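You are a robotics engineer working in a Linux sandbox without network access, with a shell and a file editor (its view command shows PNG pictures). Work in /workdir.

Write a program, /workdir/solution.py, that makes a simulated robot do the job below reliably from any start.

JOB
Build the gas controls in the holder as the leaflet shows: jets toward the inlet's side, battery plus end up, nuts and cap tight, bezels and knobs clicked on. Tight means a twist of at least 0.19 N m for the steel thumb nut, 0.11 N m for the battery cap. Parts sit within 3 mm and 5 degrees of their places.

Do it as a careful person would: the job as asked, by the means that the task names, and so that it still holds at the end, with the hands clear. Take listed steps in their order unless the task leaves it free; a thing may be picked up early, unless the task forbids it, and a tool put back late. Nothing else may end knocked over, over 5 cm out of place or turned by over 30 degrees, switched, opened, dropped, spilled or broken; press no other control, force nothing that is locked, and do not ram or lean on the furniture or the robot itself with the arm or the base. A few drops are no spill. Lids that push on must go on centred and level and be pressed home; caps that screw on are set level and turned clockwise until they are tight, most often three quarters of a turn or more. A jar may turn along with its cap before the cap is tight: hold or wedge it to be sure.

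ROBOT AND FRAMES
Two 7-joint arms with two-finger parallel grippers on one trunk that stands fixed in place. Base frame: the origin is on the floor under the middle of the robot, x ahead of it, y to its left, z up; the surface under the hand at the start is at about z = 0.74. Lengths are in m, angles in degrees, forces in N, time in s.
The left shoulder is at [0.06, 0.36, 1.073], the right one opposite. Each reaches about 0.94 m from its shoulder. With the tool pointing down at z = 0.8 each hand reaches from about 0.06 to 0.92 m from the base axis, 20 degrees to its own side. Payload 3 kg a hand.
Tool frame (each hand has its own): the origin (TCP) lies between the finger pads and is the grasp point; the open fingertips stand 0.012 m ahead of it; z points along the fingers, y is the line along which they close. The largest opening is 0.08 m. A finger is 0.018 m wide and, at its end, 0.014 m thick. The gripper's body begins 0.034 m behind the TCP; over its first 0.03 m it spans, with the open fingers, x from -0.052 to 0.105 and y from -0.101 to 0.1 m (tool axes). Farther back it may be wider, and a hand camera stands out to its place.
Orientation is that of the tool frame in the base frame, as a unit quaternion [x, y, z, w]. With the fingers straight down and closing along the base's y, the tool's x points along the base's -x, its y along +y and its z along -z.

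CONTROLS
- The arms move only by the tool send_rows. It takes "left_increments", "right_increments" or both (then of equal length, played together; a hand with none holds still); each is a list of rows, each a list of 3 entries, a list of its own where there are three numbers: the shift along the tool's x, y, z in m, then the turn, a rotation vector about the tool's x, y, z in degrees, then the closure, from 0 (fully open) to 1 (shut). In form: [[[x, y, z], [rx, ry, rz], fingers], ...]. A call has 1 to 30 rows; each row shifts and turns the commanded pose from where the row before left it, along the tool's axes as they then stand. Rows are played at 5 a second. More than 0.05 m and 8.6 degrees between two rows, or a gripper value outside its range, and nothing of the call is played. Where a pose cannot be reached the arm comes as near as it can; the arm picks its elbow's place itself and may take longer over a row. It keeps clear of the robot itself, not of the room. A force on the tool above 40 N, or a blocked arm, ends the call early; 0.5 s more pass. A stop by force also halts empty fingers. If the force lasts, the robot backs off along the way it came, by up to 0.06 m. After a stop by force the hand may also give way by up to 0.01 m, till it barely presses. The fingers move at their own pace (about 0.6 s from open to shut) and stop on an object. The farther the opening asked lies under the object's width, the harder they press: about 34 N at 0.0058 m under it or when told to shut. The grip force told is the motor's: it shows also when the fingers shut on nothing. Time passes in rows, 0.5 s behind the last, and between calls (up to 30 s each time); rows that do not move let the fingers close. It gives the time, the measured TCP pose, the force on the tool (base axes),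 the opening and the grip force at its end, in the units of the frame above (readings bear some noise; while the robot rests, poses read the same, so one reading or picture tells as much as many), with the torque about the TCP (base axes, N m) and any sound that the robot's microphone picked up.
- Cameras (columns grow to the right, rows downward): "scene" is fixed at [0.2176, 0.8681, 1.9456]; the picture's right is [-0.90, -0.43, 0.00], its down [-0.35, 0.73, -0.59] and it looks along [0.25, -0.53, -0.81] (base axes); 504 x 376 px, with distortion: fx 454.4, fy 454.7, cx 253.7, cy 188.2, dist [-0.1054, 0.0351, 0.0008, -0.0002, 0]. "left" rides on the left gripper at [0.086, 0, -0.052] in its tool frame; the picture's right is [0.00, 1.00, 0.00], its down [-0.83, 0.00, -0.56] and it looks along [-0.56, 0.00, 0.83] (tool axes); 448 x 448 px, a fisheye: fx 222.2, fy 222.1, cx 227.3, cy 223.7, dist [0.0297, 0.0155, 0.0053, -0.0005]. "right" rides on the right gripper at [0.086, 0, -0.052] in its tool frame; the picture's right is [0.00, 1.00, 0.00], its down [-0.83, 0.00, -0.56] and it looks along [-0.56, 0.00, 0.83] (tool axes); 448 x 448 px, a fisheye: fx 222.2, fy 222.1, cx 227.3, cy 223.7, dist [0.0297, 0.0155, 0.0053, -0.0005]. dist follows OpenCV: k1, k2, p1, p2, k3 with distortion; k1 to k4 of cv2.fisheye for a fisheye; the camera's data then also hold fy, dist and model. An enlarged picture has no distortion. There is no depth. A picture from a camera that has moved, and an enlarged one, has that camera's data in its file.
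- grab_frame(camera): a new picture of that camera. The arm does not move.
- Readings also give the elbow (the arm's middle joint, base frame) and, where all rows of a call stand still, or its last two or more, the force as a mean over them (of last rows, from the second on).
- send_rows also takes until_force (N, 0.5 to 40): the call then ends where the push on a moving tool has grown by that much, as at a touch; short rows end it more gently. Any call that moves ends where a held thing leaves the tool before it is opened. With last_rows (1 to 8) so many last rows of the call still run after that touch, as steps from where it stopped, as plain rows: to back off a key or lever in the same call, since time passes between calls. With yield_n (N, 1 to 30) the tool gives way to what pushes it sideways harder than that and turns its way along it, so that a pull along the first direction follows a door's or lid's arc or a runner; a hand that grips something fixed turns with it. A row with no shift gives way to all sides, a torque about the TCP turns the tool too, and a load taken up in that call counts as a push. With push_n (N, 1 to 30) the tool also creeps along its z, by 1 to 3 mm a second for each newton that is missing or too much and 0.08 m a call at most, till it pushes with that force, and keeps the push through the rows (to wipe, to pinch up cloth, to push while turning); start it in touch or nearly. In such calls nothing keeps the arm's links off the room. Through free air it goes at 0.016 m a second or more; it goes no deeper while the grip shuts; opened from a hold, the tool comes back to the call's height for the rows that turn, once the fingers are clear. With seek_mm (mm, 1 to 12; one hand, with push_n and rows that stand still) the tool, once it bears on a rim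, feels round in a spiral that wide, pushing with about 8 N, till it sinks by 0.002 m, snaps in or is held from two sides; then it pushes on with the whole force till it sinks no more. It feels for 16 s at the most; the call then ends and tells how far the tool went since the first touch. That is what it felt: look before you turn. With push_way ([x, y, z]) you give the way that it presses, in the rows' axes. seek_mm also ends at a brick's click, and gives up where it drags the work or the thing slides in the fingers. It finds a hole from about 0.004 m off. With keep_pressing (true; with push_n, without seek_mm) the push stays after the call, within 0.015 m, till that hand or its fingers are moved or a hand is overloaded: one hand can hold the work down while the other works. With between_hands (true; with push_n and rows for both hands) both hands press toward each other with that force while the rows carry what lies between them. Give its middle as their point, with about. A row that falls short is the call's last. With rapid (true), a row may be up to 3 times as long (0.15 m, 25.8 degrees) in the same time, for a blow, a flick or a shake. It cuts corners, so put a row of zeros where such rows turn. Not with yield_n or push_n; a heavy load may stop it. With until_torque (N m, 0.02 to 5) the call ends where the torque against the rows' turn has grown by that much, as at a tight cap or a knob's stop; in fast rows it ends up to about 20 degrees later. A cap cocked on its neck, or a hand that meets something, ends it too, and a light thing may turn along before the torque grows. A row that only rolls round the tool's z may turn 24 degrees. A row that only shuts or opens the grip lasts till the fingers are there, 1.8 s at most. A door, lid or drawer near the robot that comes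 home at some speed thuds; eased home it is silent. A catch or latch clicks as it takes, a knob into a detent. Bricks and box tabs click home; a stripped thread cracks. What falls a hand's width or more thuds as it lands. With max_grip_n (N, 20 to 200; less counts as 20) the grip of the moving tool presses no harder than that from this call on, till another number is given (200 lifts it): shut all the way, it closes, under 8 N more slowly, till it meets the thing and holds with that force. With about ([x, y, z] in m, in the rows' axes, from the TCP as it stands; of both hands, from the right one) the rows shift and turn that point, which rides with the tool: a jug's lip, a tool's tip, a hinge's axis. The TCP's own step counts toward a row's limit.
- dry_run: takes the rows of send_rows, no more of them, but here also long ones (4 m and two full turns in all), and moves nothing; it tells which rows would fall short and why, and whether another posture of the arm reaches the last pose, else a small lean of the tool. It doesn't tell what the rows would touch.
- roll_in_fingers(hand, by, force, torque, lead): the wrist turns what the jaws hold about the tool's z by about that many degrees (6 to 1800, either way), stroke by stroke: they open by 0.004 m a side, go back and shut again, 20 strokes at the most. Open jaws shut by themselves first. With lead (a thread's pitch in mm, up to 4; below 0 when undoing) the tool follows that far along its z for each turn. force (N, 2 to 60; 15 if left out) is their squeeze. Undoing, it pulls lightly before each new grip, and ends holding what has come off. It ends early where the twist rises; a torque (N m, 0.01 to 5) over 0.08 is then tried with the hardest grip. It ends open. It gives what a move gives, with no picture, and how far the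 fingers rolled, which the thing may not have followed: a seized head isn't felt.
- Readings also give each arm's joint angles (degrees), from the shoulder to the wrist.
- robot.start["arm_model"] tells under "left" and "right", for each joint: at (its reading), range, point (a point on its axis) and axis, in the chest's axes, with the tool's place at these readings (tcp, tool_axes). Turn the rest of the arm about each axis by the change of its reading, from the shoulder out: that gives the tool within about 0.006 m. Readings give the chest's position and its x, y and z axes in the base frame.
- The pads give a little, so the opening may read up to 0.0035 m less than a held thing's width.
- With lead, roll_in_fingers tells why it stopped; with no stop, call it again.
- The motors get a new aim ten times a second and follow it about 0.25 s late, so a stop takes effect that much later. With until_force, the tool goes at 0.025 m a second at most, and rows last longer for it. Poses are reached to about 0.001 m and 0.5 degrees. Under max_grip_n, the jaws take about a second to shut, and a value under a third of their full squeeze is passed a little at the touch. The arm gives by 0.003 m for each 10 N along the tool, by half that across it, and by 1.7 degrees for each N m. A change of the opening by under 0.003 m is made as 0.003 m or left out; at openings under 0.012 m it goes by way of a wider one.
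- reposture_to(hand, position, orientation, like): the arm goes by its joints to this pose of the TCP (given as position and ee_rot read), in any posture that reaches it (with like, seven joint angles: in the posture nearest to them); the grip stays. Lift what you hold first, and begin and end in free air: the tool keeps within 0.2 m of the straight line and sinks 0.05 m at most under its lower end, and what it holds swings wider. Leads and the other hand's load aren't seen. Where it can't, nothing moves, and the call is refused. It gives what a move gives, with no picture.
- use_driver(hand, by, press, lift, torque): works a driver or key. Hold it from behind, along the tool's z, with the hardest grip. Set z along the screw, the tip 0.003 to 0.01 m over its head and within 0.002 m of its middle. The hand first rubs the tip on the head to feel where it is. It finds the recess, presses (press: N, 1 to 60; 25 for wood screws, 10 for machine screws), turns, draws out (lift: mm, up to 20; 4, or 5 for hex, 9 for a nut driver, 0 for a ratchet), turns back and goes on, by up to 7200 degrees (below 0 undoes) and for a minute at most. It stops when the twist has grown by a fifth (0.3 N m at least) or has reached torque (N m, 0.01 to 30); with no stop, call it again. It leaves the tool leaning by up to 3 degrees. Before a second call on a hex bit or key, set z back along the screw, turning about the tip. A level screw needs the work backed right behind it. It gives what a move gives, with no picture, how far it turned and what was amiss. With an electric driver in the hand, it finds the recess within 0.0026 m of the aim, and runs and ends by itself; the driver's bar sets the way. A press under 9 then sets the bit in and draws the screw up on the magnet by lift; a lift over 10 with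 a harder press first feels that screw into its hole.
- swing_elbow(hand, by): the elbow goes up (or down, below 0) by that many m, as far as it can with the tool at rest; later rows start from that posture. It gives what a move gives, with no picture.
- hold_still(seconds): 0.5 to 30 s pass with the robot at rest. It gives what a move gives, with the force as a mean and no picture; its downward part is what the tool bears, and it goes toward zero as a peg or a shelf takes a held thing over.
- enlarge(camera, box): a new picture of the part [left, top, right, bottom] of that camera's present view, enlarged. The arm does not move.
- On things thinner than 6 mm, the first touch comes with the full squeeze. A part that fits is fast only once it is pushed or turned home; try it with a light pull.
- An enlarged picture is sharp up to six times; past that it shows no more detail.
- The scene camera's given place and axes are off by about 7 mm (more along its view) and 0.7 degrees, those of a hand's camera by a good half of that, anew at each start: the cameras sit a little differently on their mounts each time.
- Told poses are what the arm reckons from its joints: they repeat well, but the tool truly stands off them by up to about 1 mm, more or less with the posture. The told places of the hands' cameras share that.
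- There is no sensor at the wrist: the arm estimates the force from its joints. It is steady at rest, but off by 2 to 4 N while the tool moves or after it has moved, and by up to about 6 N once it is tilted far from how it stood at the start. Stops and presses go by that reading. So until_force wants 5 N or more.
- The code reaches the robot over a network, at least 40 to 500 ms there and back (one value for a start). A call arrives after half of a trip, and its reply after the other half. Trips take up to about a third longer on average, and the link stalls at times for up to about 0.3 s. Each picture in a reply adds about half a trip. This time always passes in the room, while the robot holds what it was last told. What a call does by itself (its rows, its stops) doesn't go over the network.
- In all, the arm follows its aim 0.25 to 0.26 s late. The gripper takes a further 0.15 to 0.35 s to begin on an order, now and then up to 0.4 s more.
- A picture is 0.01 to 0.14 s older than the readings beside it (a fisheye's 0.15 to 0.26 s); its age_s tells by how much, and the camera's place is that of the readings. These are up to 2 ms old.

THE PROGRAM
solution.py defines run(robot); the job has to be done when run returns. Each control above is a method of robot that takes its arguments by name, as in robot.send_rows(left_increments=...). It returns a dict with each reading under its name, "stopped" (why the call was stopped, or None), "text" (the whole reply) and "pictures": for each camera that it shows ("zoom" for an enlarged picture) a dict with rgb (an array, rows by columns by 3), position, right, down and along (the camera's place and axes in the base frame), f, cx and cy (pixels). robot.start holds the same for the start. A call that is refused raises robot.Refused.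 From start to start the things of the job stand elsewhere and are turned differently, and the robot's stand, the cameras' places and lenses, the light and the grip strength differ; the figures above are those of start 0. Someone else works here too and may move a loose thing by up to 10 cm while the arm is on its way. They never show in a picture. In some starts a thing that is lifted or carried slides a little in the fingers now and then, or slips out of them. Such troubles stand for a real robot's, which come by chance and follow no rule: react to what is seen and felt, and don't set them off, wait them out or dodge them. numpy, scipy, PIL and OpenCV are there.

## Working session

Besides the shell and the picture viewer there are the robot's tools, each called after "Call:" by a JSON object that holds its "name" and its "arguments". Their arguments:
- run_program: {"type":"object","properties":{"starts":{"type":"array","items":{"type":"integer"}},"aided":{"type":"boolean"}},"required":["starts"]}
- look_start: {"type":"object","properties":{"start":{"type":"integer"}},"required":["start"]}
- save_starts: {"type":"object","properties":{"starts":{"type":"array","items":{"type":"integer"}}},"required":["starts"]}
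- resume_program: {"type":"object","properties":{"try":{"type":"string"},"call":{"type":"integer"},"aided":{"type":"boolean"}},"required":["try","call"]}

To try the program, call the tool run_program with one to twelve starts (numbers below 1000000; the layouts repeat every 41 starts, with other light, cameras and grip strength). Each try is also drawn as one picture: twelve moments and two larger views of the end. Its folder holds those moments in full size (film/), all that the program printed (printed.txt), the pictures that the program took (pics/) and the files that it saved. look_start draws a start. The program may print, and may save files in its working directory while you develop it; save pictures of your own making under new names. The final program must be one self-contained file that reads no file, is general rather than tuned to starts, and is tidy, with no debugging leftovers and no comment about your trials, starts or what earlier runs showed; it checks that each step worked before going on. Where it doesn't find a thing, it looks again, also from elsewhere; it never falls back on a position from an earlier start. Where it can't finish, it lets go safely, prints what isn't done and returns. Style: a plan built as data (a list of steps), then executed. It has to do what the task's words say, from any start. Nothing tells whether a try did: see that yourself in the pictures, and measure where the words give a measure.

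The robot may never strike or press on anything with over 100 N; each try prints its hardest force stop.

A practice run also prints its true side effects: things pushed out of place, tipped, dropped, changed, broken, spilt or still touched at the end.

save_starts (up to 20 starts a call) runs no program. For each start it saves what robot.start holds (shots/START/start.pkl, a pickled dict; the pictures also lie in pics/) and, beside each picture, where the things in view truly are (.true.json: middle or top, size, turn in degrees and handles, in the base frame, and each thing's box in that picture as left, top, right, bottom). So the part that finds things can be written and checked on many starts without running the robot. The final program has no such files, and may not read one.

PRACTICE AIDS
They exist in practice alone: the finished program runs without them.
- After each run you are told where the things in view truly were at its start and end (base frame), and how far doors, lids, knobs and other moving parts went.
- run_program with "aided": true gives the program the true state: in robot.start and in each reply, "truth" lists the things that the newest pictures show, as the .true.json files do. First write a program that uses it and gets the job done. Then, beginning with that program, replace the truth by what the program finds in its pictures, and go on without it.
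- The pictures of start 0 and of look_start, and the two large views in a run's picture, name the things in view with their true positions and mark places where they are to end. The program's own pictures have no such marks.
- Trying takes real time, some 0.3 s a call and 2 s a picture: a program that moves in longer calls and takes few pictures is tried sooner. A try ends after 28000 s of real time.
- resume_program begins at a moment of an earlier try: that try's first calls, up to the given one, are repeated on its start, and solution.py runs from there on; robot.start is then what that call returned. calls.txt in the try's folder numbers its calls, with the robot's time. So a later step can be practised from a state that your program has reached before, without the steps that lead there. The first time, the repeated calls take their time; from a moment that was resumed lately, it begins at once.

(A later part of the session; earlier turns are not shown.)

```bash
cd /workdir && ls && wc -l src/*.py
```

```text
__pycache__
build
dev
dv.py
mkgo
mm.py
mont.py
ms.py
om.py
pics
py
runs
shots
solution.py
src
start0
stats.py
sub.py
truth.py
v
   220 src/10_geometry.py
   207 src/20_models.py
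   208 src/30_vision.py
   197 src/35_search.py
   224 src/40_arm.py
   375 src/50_planning.py
   158 src/60_bench.py
   182 src/70_skills.py
   276 src/80_build.py
  2047 total
```

```bash
cd /workdir && cat src/40_arm.py
```

```text
# ---------------------------------------------------------------- an arm with its hand and camera

DOWN = turn("y", 180)
CAMERA = shift(0.0864, 0, -0.052) @ turn("z", 90) @ turn("x", -34.21)
OPEN = 0.08


class Trouble(Exception):
    """A step did not go as planned."""


def twist_and_swing(t):
    """A tool's orientation as a turn about the vertical (degrees) and then a lean (rotation vector)."""
    lean = swing(-UP, t[:3, 2])
    return heading(-(lean[:3, :3].T @ t[:3, 0])), rotation_vector(lean)


def upright(tool):
    """A tool's pose without its lean."""
    return pose(tool[:3, 3]) @ turn("z", twist_and_swing(tool)[0]) @ DOWN


class Kinematics:
    """The arm's joints, for judging many poses at once."""

    def __init__(self, start, hand):
        model = start["arm_model"][hand]
        chest = pose(start["chest position"], np.array(start["chest axes"]).T)
        self.zero = np.radians(model["at"])
        self.limits = np.radians(model["range"])
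        self.points = apply(chest, model["point"])
        self.axes = unit(np.array(model["axis"]) @ chest[:3, :3].T)
        self.tool = chest @ pose(model["tcp"], np.array(model["tool_axes"]).T)
        self.shoulder = self.points[0]
        self.side = self.axes[0, 2]

    def forward(self, q):
        """Tool poses, and each joint's point and axis, for joint angles q (n, 7)."""
        t = np.tile(np.eye(4), (len(q), 1, 1))
        points, axes = [], []
        for j in range(7):
            points.append(t[:, :3, :3] @ self.points[j] + t[:, :3, 3])
            axes.append(t[:, :3, :3] @ self.axes[j])
            step = np.tile(np.eye(4), (len(q), 1, 1))
            step[:, :3, :3] = Rotation.from_rotvec(np.outer(q[:, j] - self.zero[j], self.axes[j])).as_matrix()
            step[:, :3, 3] = self.points[j] - step[:, :3, :3] @ self.points[j]
            t = t @ step
        return t @ self.tool, np.stack(points, 1), np.stack(axes, 1)

    def solve(self, goals):
        """Elbow-up joint angles for the poses, and whether they reach them within the joints' ranges, with a bent wrist."""
        goals = np.asarray(goals)
        out = goals[:, :3, 3] - self.shoulder
        q = np.tile(np.radians([0, 10, 0, 105, 0, 65, 0.0]), (len(goals), 1))
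        q[:, 0] = self.side * np.arctan2(out[:, 1], out[:, 0])
        q[:, 6] = q[:, 0] - self.side * np.arctan2(-goals[:, 1, 1], goals[:, 0, 1]) - self.side * np.pi / 2
        rest = np.array([0, 0, 0.3, 0, 0, 0, 0])
        for _ in range(24):
            t, points, axes = self.forward(q)
            turns = Rotation.from_matrix(goals[:, :3, :3] @ t[:, :3, :3].transpose(0, 2, 1)).as_rotvec()
            error = np.c_[goals[:, :3, 3] - t[:, :3, 3], 0.3 * turns]
            if np.abs(error).max() < 0.2 * MM:
                break
            jacobian = np.concatenate([np.cross(axes, t[:, None, :3, 3] - points), 0.3 * axes], 2)
            normal = jacobian @ jacobian.transpose(0, 2, 1) + np.diag(1e-4 + rest ** 2)
            step = np.linalg.solve(normal, jacobian @ error[..., None] - (rest ** 2 * q)[..., None])[..., 0]
            q = q + step / np.maximum(np.abs(step).max(1, keepdims=True) / 0.5, 1)
            q[:, 3] = np.maximum(q[:, 3], np.radians(31))
        middle = self.limits[6].mean()
        q[:, 6] = (q[:, 6] - middle + np.pi) % (2 * np.pi) - np.pi + middle
        inside = ((q > self.limits[:, 0] + 0.06) & (q < self.limits[:, 1] - 0.06)).all(1)
        inside &= (q[:, 5] > np.radians(8)) & (np.abs(q[:, 4]) < np.radians(110))
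        clear_of_trunk = (goals[:, 0] @ CAMERA[:, 3] > 0.26) & (goals[:, 0, 3] > 0.26)
        return q, inside & clear_of_trunk & (np.linalg.norm(error, axis=1) < 0.5 * MM)

    def room_to_screw(self, tool):
        """A measure of how far the wrist can turn clockwise from a pose."""
        q, reached = self.solve([tool])
        return -self.side * q[0, 6] if reached[0] else -np.inf

    def wrist_room(self, q, things):
        """How far the housing of the wrist's bend keeps from the table and the things, in the worst of these postures."""
        _, points, axes = self.forward(q)
        core = np.vstack([points[:, 5] + along * axes[:, 5] for along in (-0.01, 0.035, 0.078)])
        near = [thing.skin for thing in things if thing.shape.depth(apply(inverse(thing.at), core)).min() < 0.09]
        return min([core[:, 2].min() - TABLE] + [cdist(core, skin).min() for skin in near]) - 0.055


class Arm:
    """Moves one hand, keeps track of its commanded pose and of what it holds, and takes its pictures."""

    def __init__(self, robot, hand):
        self.robot, self.hand = robot, hand
        self.kinematics = Kinematics(robot.start, hand)
        self.lens = robot.start["pictures"][hand]
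        self.mount, self.grey = np.eye(4), np.median(self.lens["rgb"], axis=(0, 1))
        self.aim = View(self.lens).told @ inverse(CAMERA)
        self.reply, self.bias = robot.start, np.zeros(3)
        self.opening = OPEN
        self.held, self.sounds, self.mishaps = None, "", []
        self.rest = pose((0.36, np.sign(self.kinematics.shoulder[1]) * 0.52, 1.1)) @ DOWN

    def read(self, name):
        return np.array(self.reply[f"{self.hand}_{name}"], float)

    @property
    def measured(self):
        return pose(self.read("position") + self.bias, Rotation.from_quat(self.read("ee_rot")).as_matrix())

    @property
    def gap(self):
        return float(self.read("finger_gap"))

    def call(self, control, **arguments):
        try:
            return getattr(self.robot, control)(**arguments)
        except self.robot.Refused as refusal:
            raise Trouble(f"{control} was refused: {refusal}") from refusal

    def reaches(self, poses):
        return self.kinematics.solve(poses)[1]

    def rows(self, poses):
        rows, last = [], self.aim
        for t in poses:
            step = inverse(last) @ t
            closure = float(np.clip(1 - self.opening / OPEN, 0, 1))
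            rows.append([step[:3, 3].tolist(), np.degrees(rotation_vector(step)).tolist(), closure])
            last = t
        return {f"{self.hand}_increments": rows}

    def follow(self, poses, **options):
        """Play the poses as rows. Gives the reason of a stop, or None."""
        for first in range(0, len(poses), 30):
            batch = poses[first:first + 30]
            self.reply = self.call("send_rows", **self.rows(batch), **options)
            self.aim = batch[-1]
            self.sounds += self.reply.get("heard") or ""
            if self.reply["stopped"] or "push_n" in options or "is now the measured" in self.reply["text"]:
                self.aim = self.measured
            if self.reply["stopped"]:
                return self.reply["stopped"]
        return None

    def command(self, control, **options):
        """Run one of the robot's own motions."""
        self.reply = self.call(control, hand=self.hand, **options)
        self.aim = self.measured

    def path(self, goals, step=0.04, degrees=8.0):
        """Poses from the commanded one through the goals, turning the way round that the wrist allows."""
        q, _ = self.kinematics.solve([self.aim, *goals])
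        q[0] = np.radians(self.read("joint angles"))
        wrist = np.degrees(q[:, 0] - q[:, 6]) * self.kinematics.side
        poses = []
        for a, b, expected in zip([self.aim, *goals], goals, np.diff(wrist)):
            (twist, lean), (twist_b, lean_b) = twist_and_swing(a), twist_and_swing(b)
            by = wrap(twist_b - twist)
            by = expected + wrap(by - expected) if abs(by) > 15 or abs(expected) > 270 else by
            sweep = abs(by) + np.degrees(np.linalg.norm(lean_b - lean))
            count = int(max(1, np.ceil(distance(a, b) / step), np.ceil(sweep / degrees)))
            for k in np.arange(1, count + 1) / count:
                leaning = pose(a[:3, 3] + k * (b[:3, 3] - a[:3, 3]), cv2.Rodrigues(lean + k * (lean_b - lean))[0])
                poses.append(leaning @ turn("z", twist + k * by) @ DOWN)
        return poses

    def move(self, *goals, step=0.04):
        """Go through the goals in free air, and come to rest at the last."""
        for way in (goals, goals[-1:]):
            stopped = self.follow(self.path(way, step) + [goals[-1]] * 3)
            if not stopped and distance(self.measured, goals[-1]) < 3 * MM:
                return
            self.aim = self.measured
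            if stopped:
                break
        raise Trouble(f"the {self.hand} hand did not get there ({stopped or 'out of reach'})")

    def home_in(self, goal, way):
        """Come to a pose along a direction, in ever shorter legs, each of which makes up for the error of the last."""
        for left in (9, 5, 2, 0):
            leg = pose(-way * left * MM) @ goal
            if self.follow(self.path([leg], 4 * MM) + [leg], until_force=9) or "leant on" in self.reply["text"]:
                self.mishaps.append(goal)
                raise Trouble(f"the {self.hand} hand met something")
            if left:
                self.aim = self.measured

    def press(self, depth, force, step=1.5 * MM):
        """Go down by depth at most, till the push has grown by force. Tells whether it did."""
        count = int(np.ceil(depth / step))
        poses = [shift(0, 0, -depth * k / count) @ self.aim for k in range(1, count + 1)]
        return bool(self.follow(poses, until_force=force))

    def bear_down(self, poses, force, **options):
        """Keep pushing down with a force while the poses are played."""
        return self.follow(poses, push_n=force, push_way=(-UP @ self.aim[:3, :3]).tolist(), **options)

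    def seek(self):
        """Press down and feel round for a hole. Tells whether one was felt."""
        return bool(self.bear_down([self.aim] * 5, 10, seek_mm=3))

    def set_opening(self, opening):
        self.opening = opening
        self.follow([self.aim] * 5)

    def faces(self, point):
        return angle_between(apply(inverse(self.aim @ CAMERA), point), UP) < 56

    def look(self, point, half):
        """An enlarged picture that spans half metres to each side of the point."""
        local = apply(inverse(self.aim @ CAMERA @ self.mount), point)
        flat = (local[:2] + [[-half, 0], [half, 0]]) / max(local[2], 0.02)
        reach = np.maximum(np.linalg.norm(flat, axis=1, keepdims=True), 1e-9)
        angle = np.arctan(reach)
        bent = angle * np.polyval([*self.lens["dist"][::-1], 1], angle ** 2)
        (left, a), (right, b) = flat / reach * bent * self.lens["f"] + (self.lens["cx"], self.lens["cy"])
        left, row = np.clip([left, (a + b) / 2 - 8], 0, self.lens["rgb"].shape[0] - 41)
        box = [left, row, np.clip(right, left + 40, self.lens["rgb"].shape[1] - 1), row + 16]
        view = View(self.call("enlarge", camera=self.hand, box=list(map(float, box)))["pictures"]["zoom"], self.mount, self.grey)
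        view.blockers = gripper(view.tool, max(self.gap, self.held.width if self.held else 0))
        self.bias += 0.15 * (view.tool - self.measured)[:3, 3]
        return view
```

```bash
cd /workdir && cat src/50_planning.py
```

```text
# ---------------------------------------------------------------- planning grasps and ways

BACK_OFF = 0.045
MOST_LEAN = 56
LEAST_ROOM = 1.2 * MM
PULL = 0.045


def clearance(points, things, most=0.02):
    """About how far the points keep from the table and the things."""
    least = min(most, points[:, 2].min() - TABLE)
    low, high = points.min(0), points.max(0)
    for thing in things:
        shape, middle = thing.shape, thing.middle
        if np.linalg.norm(middle - np.clip(middle, low, high)) < shape.radius + most:
            local = apply(inverse(thing.at), points)
            near = ((local > shape.low - most) & (local < shape.high + most)).all(1)
            if near.any():
                least = min(least, shape.depth(local[near]).min())
    return least


def hand_points(tool, opening):
    return np.vstack([apply(at, shape.skin) for shape, at in [*gripper(tool, opening), (WRIST, tool)]])


def over_table(tools, opening):
    """How high the hand's lowest corner is over the table, at one pose or many."""
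    corners = np.vstack([PALM.corners, WRIST.corners, *((FINGER.corners + (0, opening / 2, 0)) * (1, s, 1) for s in (1, -1))])
    return (tools[..., 2, :3] @ corners.T).min(-1) + tools[..., 2, 3] - TABLE


@dataclass(eq=False)
class Hold:
    """A way to hold a thing: the tool's pose in the thing's frame, and how far it slants off the thing's axis."""
    thing: Thing
    tool: np.ndarray
    width: float
    slant: float = 0.0
    cost: float = 0.0
    opening: float = OPEN

    def __post_init__(self):
        self.as_taken = self.tool

    def carried(self, tool):
        """The thing as it is when the tool is at this pose."""
        return Thing(self.thing.kind, tool @ inverse(self.tool))

    def fits(self, gap):
        """Whether shut jaws that stand this far apart have the thing between them."""
        return -4.5 * MM < gap - self.width < 1.5 * MM


def holds(thing, slants, endwise=False):
    """All ways to hold a thing from above with one of these slants, and if asked endwise too."""
    level = heading(thing.at[2, :2]) if thing.tilt > 5 else 0.0
    found = []
    for grip in [grip for grip in thing.kind.grips if endwise or not grip.endwise]:
        angles = np.array(list(product(grip.turns or level + np.arange(0, 360, 15), (90, -90) if grip.endwise else slants)))
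        tools = np.tile(shift(grip.x * MM, 0, grip.z * MM), (len(angles), 1, 1))
        tools[:, :3, :3] = Rotation.from_euler("ZY", angles, degrees=True).as_matrix()
        tools = tools @ DOWN @ turn("z", 90 * grip.endwise)
        _, rolls, rises = (thing.at @ tools)[:, 2, :3].T
        leans, rooms = np.degrees(np.arccos(np.clip(-rises, -1, 1))), over_table(thing.at @ tools, grip.width * MM + 0.007)
        for i in np.flatnonzero((leans < MOST_LEAN) & (np.abs(rolls) < 0.45)):
            slant, cost = angles[i, 1], grip.cost + leans[i] / 25 + abs(rolls[i]) * 6
            out = unit(thing.at[2, :3] - tools[i, :3, 1] * rolls[i]) if slant else UP
            found += [Hold(thing, pose(out * higher * MM) @ tools[i], grip.width * MM, slant, cost + extra)
                      for higher, extra in ((0, 0), (3, 0.3), (5.5, 0.8), (8, 2), (10, 4))
                      if rooms[i] + higher * MM * (thing.at[2, :3] @ out) > LEAST_ROOM]
    return found


def crowding(room):
    """The cost of working with little room."""
    return np.inf if room < LEAST_ROOM else max(0.0, 3.5 - room / MM) ** 2 / 2 + max(0.0, 8 - room / MM) / 8


def hand_cost(arm, tool, opening, things):
    """The cost of having the hand at a pose, by its room there, by how freely the arm moves, and by mishaps."""
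    cost = crowding(clearance(hand_points(tool, opening), things, 8 * MM))
    if cost == np.inf:
        return cost
    q, reached = arm.kinematics.solve([tool, tool @ shift(0, 0, -BACK_OFF), shift(0, 0, 0.045) @ tool, shift(0, 0, 0.11) @ tool])
    if not reached[:3].all() or arm.kinematics.wrist_room(q[:1], things) < 6 * MM:
        return np.inf
    cost += 3 * sum(distance(tool, other) < 0.012 and angle_apart(tool, other) < 12 for other in arm.mishaps)
    return cost + 3 * (not reached[3]) + max(0.0, np.degrees(abs(q[0, 4])) - 60) / 20


def pick_cost(arm, hold, things):
    """The cost of taking a thing this way; sets the opening to come with."""
    own = hand_points(hold.tool, hold.width)
    own = own[(np.linalg.norm(own - hold.thing.shape.middle, axis=1) < hold.thing.shape.radius)]
    if hold.thing.shape.depth(own).min(initial=0) < -0.3 * MM:
        return np.inf
    tool, costs = hold.thing.at @ hold.tool, {}
    for spare, extra in ((0.014, 0.0), (0.007, 1.0)):
        opening = min(hold.width + spare, OPEN)
        costs[opening] = extra + hand_cost(arm, tool, opening, things)
        if costs[opening] <= 1.0:
            break
    hold.opening = min(costs, key=costs.get)
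    on_the_way = np.vstack([hand_points(tool @ shift(0, 0, -back), hold.opening) for back in (0.015, 0.03, BACK_OFF)])
    return costs[hold.opening] if clearance(on_the_way, [*things, hold.thing], 2 * MM) > MM else np.inf


@dataclass
class Transfer:
    """An arm takes a thing with a hold, and brings the tool to a pose."""
    arm: Arm
    hold: Hold
    tool: np.ndarray
    cost: float


def cheapest(transfers, things, place_cost):
    """The best of the transfers once the room at both ends is counted in, or None."""
    best, picks = None, {}
    for transfer in sorted(transfers, key=lambda t: t.cost):
        if best and transfer.cost > best.cost - 0.5:
            break
        if transfer.hold not in picks:
            picks[transfer.hold] = pick_cost(transfer.arm, transfer.hold, things)
        transfer.cost += picks[transfer.hold]
        if transfer.cost < (best.cost if best else np.inf):
            transfer.cost += place_cost(transfer)
            if transfer.cost < (best.cost if best else np.inf):
                best = transfer
    return best


def reachable_holds(arm, thing, slants, endwise=False):
    in_range = np.linalg.norm((thing.middle - arm.kinematics.shoulder)[:2]) < 0.9 + thing.shape.radius
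    found = holds(thing, slants, endwise) if in_range else []
    if not found:
        return []
    return [hold for hold, reached in zip(found, arm.reaches([thing.at @ hold.tool for hold in found])) if reached]


def facing_cost(arm, tool):
    """The cost of a tool turned far from the way that the arm points."""
    return abs(wrap(heading(tool[:3, 1]) - 90 - heading(tool[:3, 3] - arm.kinematics.shoulder))) / 180


def plan_fitting(arm, thing, step, target, things):
    """A transfer that takes a thing straight to its place, or None."""
    transfers = []
    for hold in reachable_holds(arm, thing, step.slants):
        tools = [target @ hold.tool] if thing.kind.keyed else [
            target @ turn("z", spin - heading(hold.tool[:3, 1]) + 90) @ hold.tool for spin in step.spins]
        cost = hold.cost + facing_cost(arm, thing.at @ hold.tool)
        transfers += [Transfer(arm, hold, tool, cost + facing_cost(arm, tool)) for tool in tools]
    reached = arm.reaches([transfer.tool for transfer in transfers]) if transfers else []
    return cheapest([transfer for transfer, ok in zip(transfers, reached) if ok], things,
                    lambda t: hand_cost(arm, shift(0, 0, step.let_go * MM) @ t.tool, t.hold.width + 0.01, things))


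def plan_pulling(arms, strip, things):
    """An arm, and a pose just over the strip's near edge from which its shut fingertips can pull it nearer, or None."""
    options, near_side = [], -np.sign(strip.at[0, 1])
    for arm, x in product(arms, (160, 70, 0, -70, -160)):
        spot = apply(strip.at, np.array((x, 20 * near_side, 20.6)) * MM)
        for yaw, lean in product(heading(spot - arm.kinematics.shoulder) + np.array((0, -15, 15)), (0, 10, 20, 30)):
            tool = pose(spot + 0.02 * UP) @ turn("z", yaw) @ turn("y", -lean) @ DOWN
            options.append((abs(x - 160) / 50 + lean / 25, arm, tool))
    for _, arm, tool in sorted(options, key=lambda option: option[0]):
        if all(hand_cost(arm, shift(-by) @ tool, 0.0, [*things, strip]) < 2 for by in (0, PULL)):
            return arm, tool
    return None


def free_spots(arms, thing, holder, things):
    """Places on the table to put a thing down, each with its cost: roomy ones that both hands reach come first."""
    spots = []
    for x, y in product(np.arange(-0.4, 0.41, 0.03), np.arange(-0.21, 0.2, 0.03)):
        spot = apply(holder, (x, y, 0))
        farthest = max(np.linalg.norm((spot - arm.kinematics.shoulder)[:2]) for arm in arms)
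        if spot[0] > 0.33 and farthest < 0.76:
            room = min(other.shape.depth(apply(inverse(other.at), spot + np.outer((0.01, 0.03), UP))).min() for other in things)
            if room > min(thing.shape.radius, 0.04) + 0.012:
                spots.append((max(0.0, 0.11 - room) * 40 + max(0.0, farthest - 0.62) * 15, spot))
    chosen = []
    for cost, spot in sorted(spots, key=lambda s: s[0]):
        if all(np.linalg.norm(spot - other) > 0.05 for _, other in chosen):
            chosen.append((cost, spot))
    return chosen[:10]


def settings(arm, thing, tilt):
    """Transfers that leave a thing on the table with this tilt (None: as it is), so far on the base's axis."""
    slants = np.arange(-180, 180, 10.0 if thing.tilt < 10 or tilt is None else 5.0)
    if tilt is not None:
        slants = slants[np.abs(np.abs(slants) - tilt) < MOST_LEAN + thing.kind.askew]
    transfers = []
    for hold in reachable_holds(arm, thing, slants, tilt is None):
        if tilt is None:
            tools = [(0.0, thing.at @ hold.tool)]
        else:
            square = hold.slant - np.sign(hold.slant) * tilt
            tools = [(4 * share, turn("y", square - np.sign(square) * share * thing.kind.askew) @ DOWN)
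                     for share in (0, 0.33, 0.67, 1) if share == 0 or abs(square) > 25]
        cost, corners = hold.cost + facing_cost(arm, thing.at @ hold.tool), apply(inverse(hold.tool), thing.shape.corners)
        for extra, tool in tools:
            lean = angle_between(tool[:3, 2], -UP)
            tool[:3, 3] = *-tool[:2, :3] @ corners.mean(0), TABLE - (corners @ tool[2, :3]).min()
            room = over_table(tool, hold.width + 0.01)
            if lean < MOST_LEAN and room > LEAST_ROOM:
                transfers.append(Transfer(arm, hold, tool, cost + lean / 25 + extra))
                if room > 4 * MM:
                    break
    return transfers


def plan_setting_down(arms, thing, tilt, holder, things, useful, around=None):
    """A transfer that leaves a thing with this tilt (None: as it is) at a free spot where it is useful, or None.

    around lists the things that are in the way where it is taken, if these are not all.
    """
    spots, verdicts = free_spots(arms, thing, holder, things), {}

    def is_useful(body):
        way = body.at[:3, 2] if abs(body.tilt - 90) < 45 else body.at[:3, 0] * thing.kind.keyed
        key = (*body.middle[:2].round(2), round(heading(way) / 30))
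        if key not in verdicts:
            verdicts[key] = useful(body)
        return verdicts[key]

    def place(transfer):
        arm, hold = transfer.arm, transfer.hold
        options = [(cost, pose(spot * (1, 1, 0)) @ turn("z", spin) @ transfer.tool)
                   for cost, spot in spots for spin in range(0, 360, 30)]
        reached = arm.reaches([tool for _, tool in options])
        options = [(cost + facing_cost(arm, tool), tool) for (cost, tool), ok in zip(options, reached) if ok]
        for cost, tool in sorted(options, key=lambda option: option[0])[:40]:
            body = hold.carried(tool)
            if clearance(body.skin + 0.01 * UP, things) > 8 * MM:
                cost += hand_cost(arm, tool, hold.width + 0.01, things)
                if cost < np.inf and is_useful(settled(body)):
                    transfer.tool = tool
                    return cost
        return np.inf

    return cheapest([t for arm in arms if spots for t in settings(arm, thing, tilt)], around or things, place)


def can_set(arms, thing, tilt, things):
    """Whether a thing can be taken, with room to spare, in a way that allows to leave it with this tilt."""
    return any(pick_cost(arm, transfer.hold, things) < 3
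               for arm in arms for transfer in sorted(settings(arm, thing, tilt), key=lambda t: t.cost)[:400])


def settled(thing):
    """A thing that was let go a little askew, as it comes to rest on the table."""
    axis = thing.at[:3, 2]
    rest = UP * np.sign(axis[2]) if abs(axis[2]) > 0.7 else unit(axis * (1, 1, 0))
    pivot = thing.corners[thing.corners[:, 2].argmin()]
    at = about(pivot, swing(axis, rest)) @ thing.at
    return Thing(thing.kind, shift(0, 0, TABLE - apply(at, thing.shape.corners)[:, 2].min()) @ at)


def crowders(transfer, things):
    """The loose things that leave the hand too little room at either end of a transfer."""
    hold = transfer.hold
    points = np.vstack([hand_points(tool @ shift(0, 0, -back), hold.opening)
                        for tool in (hold.thing.at @ hold.tool, transfer.tool) for back in (0, 0.02, BACK_OFF)])
    points = points[points[:, 2] > TABLE + 5 * MM]
    return [thing for thing in things if thing.loose and clearance(points, [thing]) < 4 * MM]


def lies_under(thing, part):
    """Whether a thing is on or right beside the patch that a part is to cover."""
    local = apply(inverse(part.at), thing.skin)[:, :2]
    return ((local > part.shape.low[:2] - 0.012) & (local < part.shape.high[:2] + 0.012)).all(1).any()


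def room_along(arm, poses, things):
    """The least room that the hand and its load have at these poses."""
    opening, least = max(arm.gap, arm.opening), 0.02
    for tool in poses:
        points = hand_points(tool, opening)
        if arm.held:
            points = np.vstack([points, apply(arm.held.carried(tool).at, arm.held.thing.shape.skin)])
        least = min(least, clearance(points, things))
    return least


def headroom(arm, tool):
    """How high the hand and its load are over the table."""
    load = arm.held.carried(tool).corners[:, 2].min() - TABLE if arm.held else np.inf
    return min(over_table(tool, OPEN), load)


def eased(arm, tool, share):
    """A pose moved by a share of the way to where the arm is neither stretched nor folded."""
    out = (tool[:3, 3] - arm.kinematics.shoulder) * (1, 1, 0)
    by = unit(out) * np.clip(np.linalg.norm(out), 0.45, 0.62) - out
    by[0] = max(by[0], 0.45 - tool[0, 3])
    return pose(share * by) @ tool


def routes(arm, goal):
    """Ways to a goal, as lists of poses to pass: the straight one if it is short, then ever higher and wider ones."""
    start = arm.aim
    if distance(start, goal) < 0.16 and angle_apart(start, goal) < 17:
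        yield [goal]
    for height in (0.1, 0.14, 0.17, 0.22, 0.28):
        a, b = (shift(0, 0, max(0.0, height - headroom(arm, t))) @ t for t in (start, goal))
        yield [a, b, goal]
        for share in (0.3, 1.0):
            easy_a, easy_b = eased(arm, a, share), eased(arm, b, share)
            yield [easy_a, easy_b, goal]
            yield [a, pose(easy_b[:3, 3], a[:3, :3]), easy_b, goal]
            yield [a, easy_a, pose(easy_a[:3, 3], b[:3, :3]), b, goal]
            yield [a, easy_a, easy_b, b, goal]
        yield [a, upright(eased(arm, a, 1.0)), upright(eased(arm, b, 1.0)), b, goal]


def plan_route(arm, goal, things):
    """The first of the routes that is in reach and has room: little at its ends, if need be, and more between them."""
    ends = [(end, room_along(arm, [end], things) - 2 * MM) for end in (arm.aim, goal)]
    for route in routes(arm, goal):
        poses = arm.path(route, 0.02, 5)
        q, reached = arm.kinematics.solve(poses)
        if reached[2:].all() and arm.kinematics.wrist_room(q, things) > 2 * MM:
            wanted = [min(0.012, *(room + max(0.0, distance(tool, end) - 0.05) / 5 for end, room in ends)) for tool in poses]
            if all(room_along(arm, [tool], things) > least for tool, least in zip(poses, wanted)):
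                return route
    raise Trouble(f"no clear way for the {arm.hand} hand")


def sight(point, offset, yaw, lean):
    """The tool's pose that puts its camera at an offset from a point."""
    attitude = turn("z", yaw) @ turn("y", lean) @ DOWN
    return pose(point + offset - apply(attitude, CAMERA[:3, 3])) @ attitude


def vantages(arm, point, height, things, first=(-0.05, 0.0)):
    """Poses from which the camera sees a point well: one near the offset first, then each well apart from the others."""
    options = []
    for x, y, yaw, lean in product(np.arange(-1.2, 0.4, 0.2), np.arange(-0.8, 0.9, 0.2), (-45, 0, 45), (-25, 0, 20)):
        offset = np.array([x, y, 1.0]) * height
        tool = sight(point, offset, yaw, lean)
        aside = angle_between((tool @ CAMERA)[:3, 2], -offset)
        if aside < 24:
            options.append((tool, offset[:2], aside / 600 + abs(yaw) / 2000 + abs(lean) / 2000))
    options = [option for option, reached in zip(options, arm.reaches([tool for tool, _, _ in options])) if reached]
    used = []

    def cost(option):
        _, offset, extra = option
        if not used:
            return extra + np.linalg.norm(offset - first)
        return extra + 0.4 * np.linalg.norm(offset) - min(np.linalg.norm(offset - used, axis=1).min(), 0.6 * height)

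    while True:
        best = next((option for option in sorted(options, key=cost) if room_along(arm, option[:1], things) > 0.015), None)
        if not best:
            raise Trouble(f"the {arm.hand} hand finds no place to look from")
        used.append(best[1])
        yield best[0]


def viewpoints(arm, tool, point, things):
    """Two poses from which to see a point that the tool is to work at: one well apart, one just short of the tool's."""
    near = tool @ shift(0, 0, -BACK_OFF)
    for offset in ((-0.08, 0, -0.11), (-0.04, 0.07, -0.1), (-0.04, -0.07, -0.1), (0, 0.08, -0.08), (0, -0.08, -0.08),
                   (-0.04, 0, -0.13), (0.03, 0.09, -0.12), (0.03, -0.09, -0.12), (0, 0, -0.13), (0, 0, -0.09)):
        far = tool @ shift(*offset)
        if arm.reaches([far])[0] and room_along(arm, [far], things) > 0.012:
            return far, near
    return next(vantages(arm, point, 0.2, things)), near
```

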